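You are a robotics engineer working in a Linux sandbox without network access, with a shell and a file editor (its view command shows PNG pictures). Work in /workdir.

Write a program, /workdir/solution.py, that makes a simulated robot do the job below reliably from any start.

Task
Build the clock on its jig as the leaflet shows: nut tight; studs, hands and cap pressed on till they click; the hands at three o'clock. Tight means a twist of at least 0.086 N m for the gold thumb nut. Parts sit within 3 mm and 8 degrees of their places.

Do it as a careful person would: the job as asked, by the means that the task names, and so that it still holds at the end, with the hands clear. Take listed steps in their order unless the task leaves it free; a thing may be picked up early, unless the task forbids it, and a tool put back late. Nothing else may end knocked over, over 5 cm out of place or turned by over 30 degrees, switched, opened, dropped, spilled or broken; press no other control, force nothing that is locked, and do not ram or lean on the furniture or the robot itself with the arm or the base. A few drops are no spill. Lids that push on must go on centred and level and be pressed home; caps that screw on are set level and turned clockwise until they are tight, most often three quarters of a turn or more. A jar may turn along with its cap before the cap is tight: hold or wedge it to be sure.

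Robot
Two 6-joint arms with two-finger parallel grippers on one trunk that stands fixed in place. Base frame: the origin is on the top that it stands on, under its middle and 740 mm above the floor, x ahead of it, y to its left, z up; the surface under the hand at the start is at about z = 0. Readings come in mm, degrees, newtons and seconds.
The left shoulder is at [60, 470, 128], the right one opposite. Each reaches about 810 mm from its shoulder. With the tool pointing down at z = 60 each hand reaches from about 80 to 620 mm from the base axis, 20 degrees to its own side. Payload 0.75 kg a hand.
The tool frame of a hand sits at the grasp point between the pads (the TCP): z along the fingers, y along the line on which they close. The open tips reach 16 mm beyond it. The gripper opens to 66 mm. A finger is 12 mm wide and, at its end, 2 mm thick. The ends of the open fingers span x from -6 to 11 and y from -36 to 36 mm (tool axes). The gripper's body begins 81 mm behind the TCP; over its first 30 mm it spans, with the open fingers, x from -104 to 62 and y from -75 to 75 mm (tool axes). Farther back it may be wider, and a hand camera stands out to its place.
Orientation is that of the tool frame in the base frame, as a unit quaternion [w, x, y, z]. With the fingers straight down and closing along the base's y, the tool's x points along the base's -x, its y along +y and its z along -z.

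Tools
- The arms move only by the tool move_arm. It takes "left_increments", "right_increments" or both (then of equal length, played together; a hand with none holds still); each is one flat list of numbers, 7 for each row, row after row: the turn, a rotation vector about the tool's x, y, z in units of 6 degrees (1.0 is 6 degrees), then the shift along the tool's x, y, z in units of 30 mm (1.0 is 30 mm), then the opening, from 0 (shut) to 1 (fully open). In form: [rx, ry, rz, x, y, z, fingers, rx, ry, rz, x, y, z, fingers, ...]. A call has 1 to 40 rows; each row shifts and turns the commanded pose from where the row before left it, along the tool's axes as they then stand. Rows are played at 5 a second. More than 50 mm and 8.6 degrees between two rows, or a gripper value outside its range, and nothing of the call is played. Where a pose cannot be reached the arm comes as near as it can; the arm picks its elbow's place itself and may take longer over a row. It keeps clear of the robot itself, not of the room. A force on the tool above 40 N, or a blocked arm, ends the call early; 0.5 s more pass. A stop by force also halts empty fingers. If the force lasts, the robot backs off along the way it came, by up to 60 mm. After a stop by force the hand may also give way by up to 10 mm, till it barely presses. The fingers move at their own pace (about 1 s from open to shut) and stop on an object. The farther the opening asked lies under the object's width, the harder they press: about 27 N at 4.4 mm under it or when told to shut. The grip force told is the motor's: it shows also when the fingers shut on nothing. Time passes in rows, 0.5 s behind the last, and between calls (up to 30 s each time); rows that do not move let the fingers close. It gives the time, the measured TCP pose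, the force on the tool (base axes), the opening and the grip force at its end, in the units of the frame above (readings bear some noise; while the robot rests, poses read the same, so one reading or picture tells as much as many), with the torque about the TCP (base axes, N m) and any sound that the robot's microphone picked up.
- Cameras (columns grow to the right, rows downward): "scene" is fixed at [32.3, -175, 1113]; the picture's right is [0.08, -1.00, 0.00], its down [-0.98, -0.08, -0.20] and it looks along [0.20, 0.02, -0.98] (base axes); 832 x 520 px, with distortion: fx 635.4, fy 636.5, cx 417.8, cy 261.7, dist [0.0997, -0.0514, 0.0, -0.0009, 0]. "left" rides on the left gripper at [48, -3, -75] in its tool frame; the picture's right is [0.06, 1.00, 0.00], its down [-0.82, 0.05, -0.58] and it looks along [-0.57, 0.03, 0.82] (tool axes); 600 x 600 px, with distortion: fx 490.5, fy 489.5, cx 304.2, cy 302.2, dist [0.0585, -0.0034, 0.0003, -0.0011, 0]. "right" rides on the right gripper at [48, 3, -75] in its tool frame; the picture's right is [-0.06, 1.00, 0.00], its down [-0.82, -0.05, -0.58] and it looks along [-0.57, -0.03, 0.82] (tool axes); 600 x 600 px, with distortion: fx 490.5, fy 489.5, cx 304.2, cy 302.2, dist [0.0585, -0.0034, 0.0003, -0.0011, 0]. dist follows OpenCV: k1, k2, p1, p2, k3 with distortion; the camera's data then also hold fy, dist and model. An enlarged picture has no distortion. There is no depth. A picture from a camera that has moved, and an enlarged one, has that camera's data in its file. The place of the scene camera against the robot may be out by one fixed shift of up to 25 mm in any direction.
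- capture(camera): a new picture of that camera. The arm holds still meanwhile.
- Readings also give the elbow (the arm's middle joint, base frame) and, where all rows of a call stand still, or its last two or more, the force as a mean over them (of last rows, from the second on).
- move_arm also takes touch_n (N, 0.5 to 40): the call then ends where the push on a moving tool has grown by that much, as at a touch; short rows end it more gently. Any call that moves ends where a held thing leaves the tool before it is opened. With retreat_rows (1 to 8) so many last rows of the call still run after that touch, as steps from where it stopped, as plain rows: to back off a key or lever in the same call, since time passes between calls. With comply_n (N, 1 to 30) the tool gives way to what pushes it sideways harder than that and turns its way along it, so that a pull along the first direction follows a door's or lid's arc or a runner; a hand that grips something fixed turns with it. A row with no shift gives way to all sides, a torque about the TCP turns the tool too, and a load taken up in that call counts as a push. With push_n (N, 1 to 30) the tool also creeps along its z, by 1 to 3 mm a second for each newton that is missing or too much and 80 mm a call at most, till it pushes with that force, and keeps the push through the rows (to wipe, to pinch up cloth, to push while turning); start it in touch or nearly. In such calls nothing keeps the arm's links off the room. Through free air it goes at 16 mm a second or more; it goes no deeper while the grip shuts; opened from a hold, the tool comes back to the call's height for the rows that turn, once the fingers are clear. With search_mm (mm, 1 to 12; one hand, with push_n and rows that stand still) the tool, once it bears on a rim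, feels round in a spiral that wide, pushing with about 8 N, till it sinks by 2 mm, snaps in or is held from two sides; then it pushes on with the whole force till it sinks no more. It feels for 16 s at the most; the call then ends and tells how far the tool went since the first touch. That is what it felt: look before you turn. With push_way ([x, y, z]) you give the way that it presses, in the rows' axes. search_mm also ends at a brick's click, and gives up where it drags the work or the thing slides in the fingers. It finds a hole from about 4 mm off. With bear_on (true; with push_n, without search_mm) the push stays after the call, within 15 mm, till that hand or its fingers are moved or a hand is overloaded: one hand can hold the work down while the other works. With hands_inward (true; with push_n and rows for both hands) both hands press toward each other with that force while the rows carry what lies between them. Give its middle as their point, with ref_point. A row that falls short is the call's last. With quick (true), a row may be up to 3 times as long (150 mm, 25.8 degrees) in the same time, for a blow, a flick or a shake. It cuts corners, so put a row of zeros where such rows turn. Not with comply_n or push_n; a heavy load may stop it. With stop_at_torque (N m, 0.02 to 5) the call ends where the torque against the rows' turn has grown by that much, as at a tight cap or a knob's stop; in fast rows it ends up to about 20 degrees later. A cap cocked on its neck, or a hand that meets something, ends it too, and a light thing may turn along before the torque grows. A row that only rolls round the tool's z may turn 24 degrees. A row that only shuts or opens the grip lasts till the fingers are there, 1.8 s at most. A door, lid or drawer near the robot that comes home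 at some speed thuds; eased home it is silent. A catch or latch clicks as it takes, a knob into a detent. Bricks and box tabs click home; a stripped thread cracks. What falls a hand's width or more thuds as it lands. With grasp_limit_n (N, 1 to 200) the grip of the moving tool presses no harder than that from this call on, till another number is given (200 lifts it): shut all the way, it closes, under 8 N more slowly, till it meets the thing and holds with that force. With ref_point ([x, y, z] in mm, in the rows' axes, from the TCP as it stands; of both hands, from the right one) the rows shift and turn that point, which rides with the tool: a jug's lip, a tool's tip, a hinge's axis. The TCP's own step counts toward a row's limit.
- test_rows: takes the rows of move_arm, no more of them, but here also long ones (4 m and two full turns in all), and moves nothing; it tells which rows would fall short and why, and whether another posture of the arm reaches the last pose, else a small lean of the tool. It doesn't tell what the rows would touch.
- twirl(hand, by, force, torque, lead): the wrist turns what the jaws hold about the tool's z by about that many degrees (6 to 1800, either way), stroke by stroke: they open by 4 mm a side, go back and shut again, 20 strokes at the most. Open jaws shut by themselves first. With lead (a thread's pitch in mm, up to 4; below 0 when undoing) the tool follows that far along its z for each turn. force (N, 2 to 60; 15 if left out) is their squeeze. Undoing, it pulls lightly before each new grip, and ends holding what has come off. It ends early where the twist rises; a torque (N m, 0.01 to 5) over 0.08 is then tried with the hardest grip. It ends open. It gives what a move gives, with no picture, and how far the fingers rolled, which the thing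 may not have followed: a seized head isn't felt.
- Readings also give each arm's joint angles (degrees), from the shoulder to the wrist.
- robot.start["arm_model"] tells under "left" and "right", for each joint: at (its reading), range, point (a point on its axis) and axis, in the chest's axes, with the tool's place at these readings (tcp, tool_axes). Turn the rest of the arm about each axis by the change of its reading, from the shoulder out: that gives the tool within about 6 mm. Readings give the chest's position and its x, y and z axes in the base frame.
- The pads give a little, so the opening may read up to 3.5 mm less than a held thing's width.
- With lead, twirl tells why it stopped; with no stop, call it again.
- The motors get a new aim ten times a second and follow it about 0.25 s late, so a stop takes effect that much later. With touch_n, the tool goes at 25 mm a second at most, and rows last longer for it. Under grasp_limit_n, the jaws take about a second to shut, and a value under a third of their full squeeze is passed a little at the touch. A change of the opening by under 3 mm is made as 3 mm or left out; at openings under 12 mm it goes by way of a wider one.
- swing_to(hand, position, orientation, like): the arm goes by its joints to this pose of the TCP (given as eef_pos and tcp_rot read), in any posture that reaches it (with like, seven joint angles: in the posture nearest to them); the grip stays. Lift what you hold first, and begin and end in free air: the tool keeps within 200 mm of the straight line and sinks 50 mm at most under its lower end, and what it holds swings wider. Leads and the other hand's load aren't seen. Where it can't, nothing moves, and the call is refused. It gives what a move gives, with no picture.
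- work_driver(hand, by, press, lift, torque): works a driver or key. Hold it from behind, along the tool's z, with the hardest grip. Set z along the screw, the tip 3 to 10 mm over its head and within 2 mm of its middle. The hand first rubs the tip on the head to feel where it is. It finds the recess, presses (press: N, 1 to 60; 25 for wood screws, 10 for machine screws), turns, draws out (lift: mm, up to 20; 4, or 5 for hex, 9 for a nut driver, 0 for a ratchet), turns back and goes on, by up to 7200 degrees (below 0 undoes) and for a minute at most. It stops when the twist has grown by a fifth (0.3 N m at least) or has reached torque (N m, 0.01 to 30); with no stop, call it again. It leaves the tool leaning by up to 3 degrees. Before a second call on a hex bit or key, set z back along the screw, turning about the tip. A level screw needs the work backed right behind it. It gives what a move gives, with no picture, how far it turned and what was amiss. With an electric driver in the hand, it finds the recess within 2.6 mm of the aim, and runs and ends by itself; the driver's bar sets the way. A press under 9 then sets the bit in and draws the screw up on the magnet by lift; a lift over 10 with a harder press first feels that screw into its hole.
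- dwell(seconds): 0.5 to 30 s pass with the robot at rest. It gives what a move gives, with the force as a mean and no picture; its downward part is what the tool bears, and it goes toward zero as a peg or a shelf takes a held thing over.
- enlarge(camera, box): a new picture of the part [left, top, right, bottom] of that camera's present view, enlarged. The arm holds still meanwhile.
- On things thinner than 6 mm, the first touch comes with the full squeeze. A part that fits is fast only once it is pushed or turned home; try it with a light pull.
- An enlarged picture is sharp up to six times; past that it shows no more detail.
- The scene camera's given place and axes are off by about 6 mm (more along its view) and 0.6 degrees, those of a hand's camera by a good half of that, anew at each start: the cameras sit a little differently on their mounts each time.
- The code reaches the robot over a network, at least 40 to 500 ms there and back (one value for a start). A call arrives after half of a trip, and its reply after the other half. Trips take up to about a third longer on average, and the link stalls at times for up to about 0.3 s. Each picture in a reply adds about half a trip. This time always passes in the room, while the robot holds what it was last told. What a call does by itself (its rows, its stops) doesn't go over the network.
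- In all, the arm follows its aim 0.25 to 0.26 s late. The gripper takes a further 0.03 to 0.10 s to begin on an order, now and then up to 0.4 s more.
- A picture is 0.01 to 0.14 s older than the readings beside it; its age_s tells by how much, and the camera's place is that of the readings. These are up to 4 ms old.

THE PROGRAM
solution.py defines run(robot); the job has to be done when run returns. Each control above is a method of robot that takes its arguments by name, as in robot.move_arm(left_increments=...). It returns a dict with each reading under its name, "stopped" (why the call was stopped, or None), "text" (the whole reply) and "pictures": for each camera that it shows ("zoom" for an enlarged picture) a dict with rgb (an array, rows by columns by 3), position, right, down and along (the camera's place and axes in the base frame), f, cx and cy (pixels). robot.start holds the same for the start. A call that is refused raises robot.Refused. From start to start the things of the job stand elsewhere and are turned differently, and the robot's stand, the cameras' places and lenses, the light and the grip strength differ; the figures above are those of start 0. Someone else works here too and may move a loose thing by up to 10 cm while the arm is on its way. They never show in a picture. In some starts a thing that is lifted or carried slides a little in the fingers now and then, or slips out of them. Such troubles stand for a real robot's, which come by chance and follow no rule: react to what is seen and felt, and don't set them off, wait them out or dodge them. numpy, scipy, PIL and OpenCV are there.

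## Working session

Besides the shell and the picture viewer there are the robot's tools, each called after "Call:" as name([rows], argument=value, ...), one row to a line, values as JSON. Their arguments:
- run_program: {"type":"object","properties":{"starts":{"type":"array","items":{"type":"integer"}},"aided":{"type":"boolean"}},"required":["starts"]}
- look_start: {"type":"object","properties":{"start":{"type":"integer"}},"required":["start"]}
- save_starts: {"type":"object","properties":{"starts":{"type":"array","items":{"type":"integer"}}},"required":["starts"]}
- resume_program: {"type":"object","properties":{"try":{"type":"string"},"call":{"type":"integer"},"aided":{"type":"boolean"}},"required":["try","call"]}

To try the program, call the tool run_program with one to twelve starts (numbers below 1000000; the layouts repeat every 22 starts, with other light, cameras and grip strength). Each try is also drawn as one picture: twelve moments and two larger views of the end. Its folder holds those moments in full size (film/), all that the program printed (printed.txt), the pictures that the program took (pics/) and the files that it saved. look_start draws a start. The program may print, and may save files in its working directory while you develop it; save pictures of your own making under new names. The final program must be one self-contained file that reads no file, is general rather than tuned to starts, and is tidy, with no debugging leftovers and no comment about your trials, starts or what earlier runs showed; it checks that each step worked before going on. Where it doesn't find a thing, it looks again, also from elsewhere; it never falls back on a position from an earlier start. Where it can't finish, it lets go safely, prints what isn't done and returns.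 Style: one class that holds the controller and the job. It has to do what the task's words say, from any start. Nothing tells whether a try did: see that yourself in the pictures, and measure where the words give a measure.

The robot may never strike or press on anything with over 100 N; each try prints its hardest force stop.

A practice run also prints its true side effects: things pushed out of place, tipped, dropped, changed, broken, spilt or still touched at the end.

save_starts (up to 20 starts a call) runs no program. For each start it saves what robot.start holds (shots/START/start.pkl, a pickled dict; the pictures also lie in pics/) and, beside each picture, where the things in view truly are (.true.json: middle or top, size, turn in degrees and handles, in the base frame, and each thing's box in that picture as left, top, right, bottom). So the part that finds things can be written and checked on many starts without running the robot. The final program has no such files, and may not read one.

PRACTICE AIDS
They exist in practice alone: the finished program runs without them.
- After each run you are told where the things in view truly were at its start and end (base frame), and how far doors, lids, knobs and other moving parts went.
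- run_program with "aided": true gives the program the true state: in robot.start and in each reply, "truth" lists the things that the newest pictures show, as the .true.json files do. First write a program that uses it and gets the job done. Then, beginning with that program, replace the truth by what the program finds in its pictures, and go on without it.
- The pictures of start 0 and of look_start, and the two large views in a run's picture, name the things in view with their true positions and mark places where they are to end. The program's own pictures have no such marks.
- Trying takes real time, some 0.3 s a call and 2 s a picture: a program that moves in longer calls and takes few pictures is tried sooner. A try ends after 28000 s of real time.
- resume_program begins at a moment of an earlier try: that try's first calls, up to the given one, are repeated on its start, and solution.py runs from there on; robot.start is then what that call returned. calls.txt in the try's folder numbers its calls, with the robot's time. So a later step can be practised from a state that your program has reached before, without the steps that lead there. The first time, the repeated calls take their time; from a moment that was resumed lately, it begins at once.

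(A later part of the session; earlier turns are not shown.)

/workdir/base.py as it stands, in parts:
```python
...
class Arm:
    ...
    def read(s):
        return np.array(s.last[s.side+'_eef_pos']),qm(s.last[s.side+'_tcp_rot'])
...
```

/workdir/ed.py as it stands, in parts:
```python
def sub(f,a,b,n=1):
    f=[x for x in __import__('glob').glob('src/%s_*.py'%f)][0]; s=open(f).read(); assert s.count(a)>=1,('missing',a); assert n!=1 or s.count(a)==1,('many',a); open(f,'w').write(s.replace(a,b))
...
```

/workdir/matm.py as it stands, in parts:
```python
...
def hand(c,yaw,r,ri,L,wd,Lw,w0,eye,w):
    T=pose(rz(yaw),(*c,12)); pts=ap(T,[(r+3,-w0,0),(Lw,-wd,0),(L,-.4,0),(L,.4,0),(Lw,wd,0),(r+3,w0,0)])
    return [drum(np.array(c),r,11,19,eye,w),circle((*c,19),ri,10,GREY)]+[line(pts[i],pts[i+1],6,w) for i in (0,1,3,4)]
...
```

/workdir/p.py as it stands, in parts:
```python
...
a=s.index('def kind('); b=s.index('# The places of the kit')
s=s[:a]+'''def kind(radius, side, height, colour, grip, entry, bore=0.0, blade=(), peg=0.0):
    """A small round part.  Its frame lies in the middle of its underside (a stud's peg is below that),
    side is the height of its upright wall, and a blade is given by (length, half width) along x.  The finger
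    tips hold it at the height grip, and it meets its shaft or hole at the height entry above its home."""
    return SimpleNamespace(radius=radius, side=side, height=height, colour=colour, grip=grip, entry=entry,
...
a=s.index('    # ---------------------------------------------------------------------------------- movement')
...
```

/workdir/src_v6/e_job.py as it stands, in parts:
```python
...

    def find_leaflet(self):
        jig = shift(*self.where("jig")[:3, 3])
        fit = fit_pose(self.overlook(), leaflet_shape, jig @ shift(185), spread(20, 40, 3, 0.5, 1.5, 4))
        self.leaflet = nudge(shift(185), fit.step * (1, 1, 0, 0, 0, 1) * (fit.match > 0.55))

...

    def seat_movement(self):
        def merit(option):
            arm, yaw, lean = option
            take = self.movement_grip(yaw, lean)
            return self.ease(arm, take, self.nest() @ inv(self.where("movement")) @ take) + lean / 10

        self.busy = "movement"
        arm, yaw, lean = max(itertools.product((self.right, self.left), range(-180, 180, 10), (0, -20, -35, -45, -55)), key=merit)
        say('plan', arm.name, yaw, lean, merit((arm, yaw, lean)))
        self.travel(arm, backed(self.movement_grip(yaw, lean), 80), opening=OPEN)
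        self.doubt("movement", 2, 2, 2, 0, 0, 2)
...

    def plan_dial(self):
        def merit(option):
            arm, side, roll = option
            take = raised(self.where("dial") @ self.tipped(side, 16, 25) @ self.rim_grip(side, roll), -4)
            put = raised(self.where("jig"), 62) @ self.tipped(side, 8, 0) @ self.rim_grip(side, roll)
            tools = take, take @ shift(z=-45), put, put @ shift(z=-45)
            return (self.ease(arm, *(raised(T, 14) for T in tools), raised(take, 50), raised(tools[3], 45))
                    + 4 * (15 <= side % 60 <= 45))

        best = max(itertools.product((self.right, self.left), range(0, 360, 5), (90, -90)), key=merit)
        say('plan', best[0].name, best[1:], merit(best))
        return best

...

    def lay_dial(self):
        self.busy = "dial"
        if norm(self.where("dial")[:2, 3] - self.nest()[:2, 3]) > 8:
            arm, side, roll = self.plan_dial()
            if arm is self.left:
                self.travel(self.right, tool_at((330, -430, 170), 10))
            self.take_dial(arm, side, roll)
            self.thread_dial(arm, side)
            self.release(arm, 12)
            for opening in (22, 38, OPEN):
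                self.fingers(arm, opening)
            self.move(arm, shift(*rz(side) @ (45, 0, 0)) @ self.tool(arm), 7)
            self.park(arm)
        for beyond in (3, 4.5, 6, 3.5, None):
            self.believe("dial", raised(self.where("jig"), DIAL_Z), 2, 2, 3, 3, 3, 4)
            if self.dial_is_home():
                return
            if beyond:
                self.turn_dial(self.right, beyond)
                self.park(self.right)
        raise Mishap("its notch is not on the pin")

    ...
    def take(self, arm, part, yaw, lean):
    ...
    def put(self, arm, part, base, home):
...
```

```bash
cd /workdir && sed -n 1420,1742p solution.py
```

```text
            self.take_dial(arm, side, roll)
            self.thread_dial(arm, side)
            self.release(arm, 12)
            for opening in (22, 38, OPEN):
                self.fingers(arm, opening)
            self.move(arm, shift(*rz(side) @ (45, 0, 0)) @ self.tool(arm), 7)
            self.park(arm)
        for beyond in (3, 4.5, 6, 3.5, None):
            self.believe("dial", raised(self.where("jig"), DIAL_Z), 2, 2, 3, 3, 3, 4)
            if self.dial_is_home():
                return
            if beyond:
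                self.turn_dial(self.right, beyond)
                self.park(self.right)
        raise Mishap("its notch is not on the pin")

    # ------------------------------------------------------------------------------- small parts

    def place_of(self, part):
        return self.where(part.on) @ part.pose

    def ground(self, point):
        """The big thing that is nearest to a point, and the height of what lies under the point."""
        flat = np.array([(point[0], point[1], 0)])
        dial = self.where("dial")[:3, 3]
        things = (("dial", from_post(flat, dial, DIAL_R, 1)[0], dial[2] + DIAL_H),
                  ("mat", from_block(flat, self.where("mat"), 145, 100, 1)[0], MAT_Z),
                  ("jig", from_block(flat, self.where("jig"), 95, 95, 1)[0], JIG_Z))
        name, distance, height = min(things, key=lambda thing: max(thing[1], 0))
        return name, height * (distance <= 0)

    def sights(self, point):
        """Pictures in which to seek a part that was last at a point, each with the place that it shows."""
        places = [point] + sorted((np.array([x, y, 0]) for x in (170, 390) for y in (-450, -230, -10)), key=lambda at: norm(at - point))
        for place in places:
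            yield self.overlook((*place[:2], MAT_Z), 135), place
        for place, yaw in itertools.product(places[:3], (0, 110)):
            lookouts = [backed(tool_at((*place[:2], MAT_Z), yaw), distance) for distance in (160, 100)]
            for lookout in [T for T in lookouts if self.ease(self.right, T) > 5][:1]:
                self.travel(self.right, lookout, opening=OPEN)
                yield self.see_work(self.right, self.ground(place)[0]), place

    def find_part(self, part):
        """Seeks a part that was moved or dropped."""
        kind = KINDS[part.name]
        for view, place in self.sights(part.last_seen):
            to_camera, eye = inv(view.camera), view.camera[:3, 3]
            for other in self.parts:
                if other.on:
                    hide(view, to_camera @ self.place_of(other), part_hulls(other.name), 2)
            yaws = range(0, 360, 6) if kind.blade else [0]
            for fit in (fit for on_mat in (True, False)
                        for fit in scan(view, part_shape(part.name, on_mat), MAT_Z, place[:2] - 125, place[:2] + 125, yaws, 0.8, 8)):
                at = fit.pose[:3, 3]
                for _ in range(2):
                    base, height = self.ground(at)
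                    at = eye + (at - eye) * (height - eye[2]) / (at[2] - eye[2])
                if fit.match > 0.7 and all(norm(at - tried) > 6 for tried in part.tried):
                    part.tried.append(at)
                    part.on, part.pose, part.doubt = base, inv(self.where(base)) @ pose(fit.pose[:3, :3], at), 4
                    return
        raise Unfinished("the %s was not found" % part.name)

    def finger_room(self, T, part):
        """How far the opened fingers stay from what lies around a part."""
        width = 2 * KINDS[part.name].radius + 14
        at = np.vstack([apply(T, finger_corners(width, side, (0, 10, 20, 40, 62))) for side in (1, -1)])
        dial = self.where("dial")[:3, 3]
        distances = [from_post(at, apply(self.where("mat"), peg), 10, 30) for peg in PEGS if part.doubt > 1]
        if part.on != "dial":
            distances.append(from_post(at, dial, DIAL_R, dial[2] + DIAL_H))
        for other in self.parts:
            if other.on and other is not part:
                kind, place = KINDS[other.name], self.place_of(other)
                distances.append(from_post(at, place[:3, 3], kind.radius, place[2, 3] + kind.height))
        return np.min(distances)

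    def plan_part(self, part, base, home):
        """The lean of the hand, and its yaws at the part and at its home."""
        arm, kind, here, there = self.right, KINDS[part.name], self.place_of(part), self.where(base) @ home
        yaws = heading(here[:3, 3] - shoulder(arm.side)) + np.r_[-180:-15:15, -15:45:4, 45:180:15]
        inward = heading(self.where(base)[:3, 3] - there[:3, 3]) if kind.peg else 50

        def taking(yaw):
            """Washers and hubs have eight flats, and are held best by two of these."""
            T = tool_at(apply(here, (0, 0, kind.grip)), yaw, lean)
            off_flats = abs((yaw - yaw_of(here)) % 45 - 22.5) * bool(kind.bore)
            return min(self.ease(arm, T, backed(T, 40)), 5 * self.finger_room(T, part)) - abs(wrap(yaw - 20)) / 40 - off_flats / 3

        def putting(yaw):
            T = tool_at(apply(there, (0, 0, kind.grip)), yaw, lean)
            return self.ease(arm, T, raised(T, 40)) - abs(wrap(yaw - 50)) / 40 - max(abs(wrap(yaw - inward)) - 80, 0) / 10 * bool(kind.peg)

        options = []
        for lean in (0, 10, 20, 30, -15, -30):
            if kind.blade:
                pairs = [(yaw_of(here) + angle, yaw_of(there) + angle) for end in (0, 180) for angle in end + np.linspace(-45, 45, 9)]
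            else:
                pairs = [(max(yaws, key=taking), max(yaws, key=putting))]
            options += [(min(taking(a), putting(b)) - abs(lean) / 4, lean, a, b) for a, b in pairs]
            if max(options)[0] > 10:
                break
        return max(options)[1:]

    def take(self, arm, part, yaw, lean):
        kind, shape = KINDS[part.name], part_shape(part.name, self.ground(self.place_of(part)[:3, 3])[1] == MAT_Z)

        def grip(distance):
            tips = apply(self.place_of(part), (0, 0, kind.grip))
            T = tool_at((*tips[:2], max(tips[2], self.ground(tips)[1] + abs(lean) / 9)), yaw, lean)
            return shift(np.clip(-from_foot(self.as_read(arm, T), arm.side), 0, 2.5)) @ backed(T, distance)

        self.travel(arm, grip(32), opening=OPEN)
        for distance, pace, doubt in ((14, 6, part.doubt), (5, 3, 1)):
            fit = fit_pose(self.see_work(arm, part.on), shape, self.place_of(part), spread(doubt, doubt, 0, 0, 0, 3 * bool(kind.blade)))
            if fit.match < 0.42:
                part.on = None
                raise Mishap("it is not where it was")
            part.pose = inv(self.where(part.on)) @ fit.pose
            self.move(arm, grip(distance), pace, opening=2 * kind.radius + 14)
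        for slack in (0, 0.3, 0.6, 1, 2):
            self.move(arm, grip(0), 3)
            off = apply(inv(grip(0)), tips_of(self.tool(arm))) - (0, 0, TIP)
            if norm(off * (1, 0.7, 0)) > 1.5 + slack:
                self.move(arm, grip(7), 3)
            elif off[2] > -0.7 - slack:
                break
        self.grasp(arm, self.place_of(part), 2 * kind.radius, shape, part_hulls(part.name), bool(kind.blade))
        arm.load.pose[1, 3] = 0
        part.source, part.on, part.tried = part.on, None, []
        self.move(arm, self.aloft(arm, self.tool(arm), 22) if lean > 15 else raised(self.tool(arm), 22), 6, learn=0)
        self.look(arm)
        arm.load.shape = part_shape(part.name, False)

    def put(self, arm, part, base, home):
        kind = KINDS[part.name]

        def aim(height):
            place = self.where(base) @ home
            return pose(rz(yaw_of(place) if kind.blade else arm.load.yaw), apply(place, (0, 0, height)))

        self.travel(arm, aim(kind.entry + 16) @ inv(arm.load.pose))
        self.see_work(arm, base)
        self.sounds.clear()
        self.lower(arm, base, aim, kind.entry, kind.free, 4.5 if kind.bore > 4 else 3, () if kind.bore else (11, 16))
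        self.release(arm, 2 * kind.radius + 12)
        part.on, part.pose, part.placed = base, home, True

    def inspect(self, arm, part):
        """Draws the hand up from a part that is in place, and gives how far the part is from its home."""
        kind = KINDS[part.name]
        self.move(arm, raised(self.tool(arm), 18), 6, opening=2 * kind.radius + 16, learn=0)
        fit = fit_pose(self.see_work(arm, part.on), part_shape(part.name, False), self.place_of(part),
                       spread(0.2, 0.2, 2, 0, 0, 6 * bool(kind.blade)))
        if fit.match < 0.35 and not self.clicked():
            part.on, part.placed = None, False
            raise Mishap("it did not stay in its place")
        return fit.step

    def regrip(self, arm, part, height, yaw):
        """Shuts the upright fingers on a part that is in place, at a height above its home."""
        for above in (9, 3, 0):
            self.move(arm, tool_at(apply(self.place_of(part), (0, 0, height + above)), yaw), 3 + above / 3)
        self.shut_on(arm, 2 * KINDS[part.name].radius)

    def set_hand(self, arm, part):
        """Turns a clock hand by its hub till it points as it should, and presses it home."""
        kind = KINDS[part.name]
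        for _ in range(8):
            off = self.inspect(arm, part)[5]
            if abs(off) > (4.5 if self.clicked() else 2.5):
                self.regrip(arm, part, kind.grip + 1.5, camera_yaw(self.tool(arm)))
                self.play(arm, [self.angles(arm) + (0, 0, 0, 0, 0, arm.side * off)], learn=0)
                self.release(arm, 2 * kind.radius + 12)
            elif self.clicked():
                return
            else:
                self.press_home(arm, part)
        raise Mishap("it doesn't point as it should")

    def press_home(self, arm, part):
        """Presses on the top of a part with the finger tips."""
        kind = KINDS[part.name]
        top = tool_at(apply(self.place_of(part), (0, 0, kind.height + 1)), camera_yaw(self.tool(arm)))
        self.move(arm, raised(top, 16), 6)
        self.fingers(arm, 8 if kind.bore else 0)
        for height in (8, 3, -1):
            self.move(arm, raised(top, height), 3, learn=0.5 * (height > 0))
        self.press(arm, (14, 19, 24, 29, 34))
        self.move(arm, raised(top, 3), 4, learn=0)
        if not self.clicked():
            raise Mishap("it did not click")

    def tighten(self, arm, nut):
        """Turns the nut clockwise, stroke by stroke, till its twist holds the wrist back."""
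        def height():
            return max(7 - 0.75 * nut.turned / 360, 3)

        def roll(yaws):
            path = [self.angles(arm)]
            for angle in yaws:
                path.append(self.angles_for(arm, tool_at(apply(self.place_of(nut), (0, 0, height())), angle), path[-1]))
            self.play(arm, path[1:], learn=0)
            return (path[-1] - self.angles(arm))[5]

        def is_tight():
            """The joints' friction shows in the twist, so it has to be well above what is asked."""
            if nut.turned < THREAD:
                return twists[-1] > 3 * TIGHT
            return max(twists[-2:]) > 2.3 * TIGHT or min(twists[-5:]) > 1.7 * TIGHT

        middle = self.angles(arm)[0]
        yaw, most, twists = middle - self.angles(arm)[5], max(nut.turned, THREAD) + 900, [0]
        self.regrip(arm, nut, height(), yaw)
        while not is_tight():
            if yaw < middle - 160 or nut.turned > most:
                self.release(arm, 40)
                if nut.turned > most:
                    raise Mishap("it doesn't get tight")
                roll(np.linspace(yaw, middle + 165, 41)[1:])
                yaw = middle + 165
                self.see_work(arm, "dial")
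                self.settle(arm, tool_at(apply(self.place_of(nut), (0, 0, height())), yaw), 1.2, 2)
                self.shut_on(arm, 2 * KINDS["nut"].radius)
            step = min(40 if nut.turned < THREAD - 70 else 10, 6 if twists[-1] > 1.4 * TIGHT else 40, yaw - middle + 165)
            behind = roll(np.linspace(yaw, yaw - step, 6)[1:])
            yaw, nut.turned = yaw - step, nut.turned + step
            felt = -self.reading(arm)[:3, 2] @ self.reply[arm.name + "_moment"]
            twists.append((WRIST_STIFFNESS * behind + felt) / 2)
        self.release(arm, 36)
        if self.inspect(arm, nut)[2] > 2.5:
            raise Mishap("it is not down on its washer")

    def fit_part(self, part, base, home):
        """Takes a part from wherever it is to its home and makes it fast."""
        arm, kind = self.right, KINDS[part.name]
        try:
            if part.placed:
                self.travel(arm, tool_at(apply(self.place_of(part), (0, 0, kind.height + 4)), 45), opening=2 * kind.radius + 16)
            else:
                if not part.on:
                    self.find_part(part)
                lean, take_yaw, put_yaw = self.plan_part(part, base, home)
                self.take(arm, part, take_yaw, lean)
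                arm.load.yaw = yaw_of(tool_at((0, 0, 0), put_yaw, lean) @ arm.load.pose)
                self.put(arm, part, base, home)
            if kind.blade:
                self.set_hand(arm, part)
            else:
                self.inspect(arm, part)
            if part.name == "nut":
                self.tighten(arm, part)
            if kind.clicks and not self.clicked():
                self.press_home(arm, part)
        finally:
            part.last_seen = tips_of(self.tool(arm))
            if arm.load:
                self.put_back(arm)
                part.on, part.doubt = part.source, 4

    def check_time(self):
        """Checks with the arms out of the way that the hands of the finished clock have not been turned."""
        self.park(self.right)
        view = self.closer("dial") or self.find("dial")
        for hand in (part for part in self.parts if KINDS[part.name].blade):
            fit = fit_pose(view, part_shape(hand.name, False), self.place_of(hand), spread(0.7, 0.7, 1, 0, 0, 6))
            if fit.match > 0.5 and abs(fit.step[5]) > 8:
                self.built.remove(hand.name)
                raise Unfinished("the %s has been turned by %.0f degrees" % (hand.name, fit.step[5]))

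    # ------------------------------------------------------------------------------------- steps

    def steps(self):
        """The leaflet's steps, each as its name, a method and its arguments."""
        def fitting(name, base, home):
            spare = [part for part in self.parts if part.name == name and not part.placed]
            return name, self.fit_part, max(spare, key=lambda part: part.pose[0, 3]), base, home

        yield "survey", self.survey
        yield "movement", self.seat_movement
        yield fitting("rubber washer", "movement", shift(z=CASE_H))
        yield "dial", self.lay_dial
        yield fitting("steel washer", "dial", shift(z=DIAL_H))
        yield fitting("nut", "dial", shift(z=DIAL_H + 1.6))
        for hour in (0, 3, 6, 9, 1, 2, 4, 5, 7, 8, 10, 11):
            yield fitting("pearl stud" if hour % 3 else "gold stud", "dial", pose(position=hole_place(hour)))
        yield fitting("hour hand", "dial", pose(rz(-90), (0, 0, DIAL_H + 13)))
        yield fitting("minute hand", "dial", shift(z=DIAL_H + 21.5))
        yield fitting("cap", "dial", shift(z=DIAL_H + 30.5))
        yield "last look", self.check_time

    def attempt(self, name, step, *arguments):
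        """Does a step; after a mishap it looks at the bench anew and goes on from how things then are."""
        for tries in range(6):
            try:
                if tries:
                    self.take_stock()
                step(*arguments)
                self.built.append(name)
                return
            except Mishap as trouble:
                print("%s: %s" % (name, trouble))
            finally:
                self.busy = None
        raise Unfinished("the %s could not be fitted" % name)

    def build(self):
        try:
            for step in self.steps():
                self.attempt(*step)
        except (Unfinished, self.robot.Refused) as trouble:
            left = ", ".join(name for name, count in LEAFLET if self.built.count(name) < count)
            print("Stopped: %s. Not done: %s." % (trouble, left))
        for arm in (self.left, self.right) if self.stand is not None else ():
            for last_step in (self.put_back, self.park):
                try:
                    last_step(arm)
                except (Unfinished, Mishap, self.robot.Refused) as trouble:
                    print("The %s hand: %s" % (arm.name, trouble))


def run(robot):
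    ClockBuilder(robot).build()
```

```bash
cd /workdir && cat > unused.py <<'EOF'
import ast,re,collections
src=open('solution.py').read()
t=ast.parse(src)
words=collections.Counter(re.findall(r'[A-Za-z_][A-Za-z_0-9]*',src))
defs=set()
for n in ast.walk(t):
    if isinstance(n,(ast.FunctionDef,ast.ClassDef)): defs.add(n.name)
    if isinstance(n,ast.Name) and isinstance(n.ctx,ast.Store): defs.add(n.id)
    if isinstance(n,ast.Attribute) and isinstance(n.ctx,ast.Store): defs.add(n.attr)
    if isinstance(n,ast.arg): defs.add(n.arg)
print('once:',[d for d in defs if words[d]==1])
for f in ast.walk(t):
    if isinstance(f,ast.FunctionDef):
        loads={n.id for n in ast.walk(f) if isinstance(n,ast.Name) and isinstance(n.ctx,ast.Load)}
        stores={n.id for n in ast.walk(f) if isinstance(n,ast.Name) and isinstance(n.ctx,ast.Store)}|{a.arg for a in f.args.args}
        u=stores-loads-{'_','self','eye'}
        if u: print(f.name,u)
print('max line',max(map(len,src.splitlines())), sum(len(l)>130 for l in src.splitlines()))
EOF
python3 unused.py; grep -n -i "start\b\|trial\|debug\|say(\|mark(\|open(" solution.py | cut -c1-170; grep -n "def plan_dial" -A14 src/e_job.py | tail -6; cat mk.py
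```

```text
once: ['__init__']
kind {'entry', 'peg', 'blade', 'radius', 'grip', 'colour', 'clicks', 'on_blue', 'free', 'bore', 'side', 'height'}
max line 139 13
304:def arc(centre, radius, count, colour=ANY, start=0.0, end=360.0):
305:    angle = np.radians(start + (end - start) * (np.arange(count) + 0.5) / count)
705:        self.robot, self.reply = robot, robot.start
714:        self.scene = self.scene_view(robot.start["pictures"]["scene"])
772:        start = last = self.angles(arm)
789:        arm.lag *= np.exp(-abs(q - start)[:3].max() / 60)
794:        self.loosen(arm, q - start)
818:    def straight(self, arm, start, goal, near, pace):
819:        step = gap(goal, start)
823:            path.append(self.angles_for(arm, nudge(start, step * (k + 1) / count), path[-1]))
862:            start, q = self.tool(arm), self.angles(arm)
865:                up, over = (self.aloft(arm, T, height + extra - lowest(T, width)) for T in (start, goal))
873:            rise = self.straight(arm, start, up, q, 0.7 * pace) if up[2, 3] > start[2, 3] + 1 else []
294-        best = max(itertools.product((self.right, self.left), range(0, 360, 5), (90, -90)), key=merit)
295-        say('plan', best[0].name, best[1:], merit(best))
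296-        return best
297-
298-    def take_dial(self, arm, side, roll):
299-        """Takes the dial by its rim; the shutting fingers tip it up on its stand."""
import sys,glob,base64,zlib
# mk.py [final] [exp=file] [state=run/tag]
o=dict(a.split('=') if '=' in a else (a,1) for a in sys.argv[1:])
s=''.join(open(f).read() for f in sorted(glob.glob('src/[a-y]_*.py')))
open('lib.py','w').write(s)
if 'final' not in o:
    s+=open('src/z_dev.py').read()
    if 'exp' in o: s+=open(o['exp']).read()
    if 'state' in o:
        r,t=o['state'].split('/'); s+='\nSTATE = %r\n'%base64.b64encode(zlib.compress(open(glob.glob(f'runs/{r}*/state_{t}.pkl')[0],'rb').read())).decode()
    if 'stop' in o: s+='\nSTOP = %s\n'%o['stop']
    if 'mishap' in o.get('state',''): s+='\nSTOCK = True\n'
if 'final' in o: s=''.join(l for l in s.splitlines(True) if not l.strip().startswith(('say(','mark(')))
compile(s,'s','exec'); open('solution.py','w').write(s)
```

```bash
cd /workdir && cat > e.py <<'EOF'
from ed import *
sub('e','''        best = max(itertools.product((self.right, self.left), range(0, 360, 5), (90, -90)), key=merit)
        say('plan', best[0].name, best[1:], merit(best))
        return best
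''','''        return max(itertools.product((self.right, self.left), range(0, 360, 5), (90, -90)), key=merit)
''')
sub('e','''    def plan_dial(self):
''','''    def plan_dial(self):
        """The arm that takes the dial, the side of the rim at which it does, and the roll of its hand."""
''')
sub('e','''    def find_leaflet(self):
''','''    def find_leaflet(self):
        """Sets the space behind the jig that the arms keep out of by how the leaflet stands in it."""
''')
sub('e','''    def seat_movement(self):
''','''    def seat_movement(self):
        """Takes the movement by its shaft and sets it into the nest, with its hanger towards the pin."""
''')
sub('e','''    def lay_dial(self):
''','''    def lay_dial(self):
        """Lays the dial over the shaft, with its notch on the pin."""
''')
sub('e','''    def take(self, arm, part, yaw, lean):
''','''    def take(self, arm, part, yaw, lean):
        """Closes in on a part by the hand's camera, grasps it and lifts it."""
''')
sub('e','''    def put(self, arm, part, base, home):
''','''    def put(self, arm, part, base, home):
        """Carries the held part to its home, which is given in the frame of the thing base, and lets it go there."""
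''')
EOF
python3 e.py; tail -c 200 src/d_control.py | cat -A | tail -4; head -c 200 src/e_job.py | cat -A | head -3
```

```text
tep: inv(nudge(arm.lens, step)), arm.lens_doubt)$
            if fit.match > 0.5:$
                arm.lens, arm.lens_doubt = nudge(arm.lens, fit.step), fit.covariance + spread(0.1, 0.1, 0.3, 0, 0, 0)$
$
$
    # ------------------------------------------------------------------------------------ survey$
$
```

```bash
cd /workdir && python3 - <<'EOF'
p='src/d_control.py'; s=open(p).read().rstrip('\n')+'\n'; open(p,'w').write(s)
EOF
python3 mk.py final && python3 -c "import solution" && python3 unused.py && cp solution.py final_a.py && md5sum solution.py
```

```text
once: ['__init__']
kind {'height', 'colour', 'blade', 'radius', 'grip', 'on_blue', 'bore', 'side', 'entry', 'clicks', 'peg', 'free'}
max line 139 13
e1db43bd12715baf03b124253b19e8d7  solution.py
```

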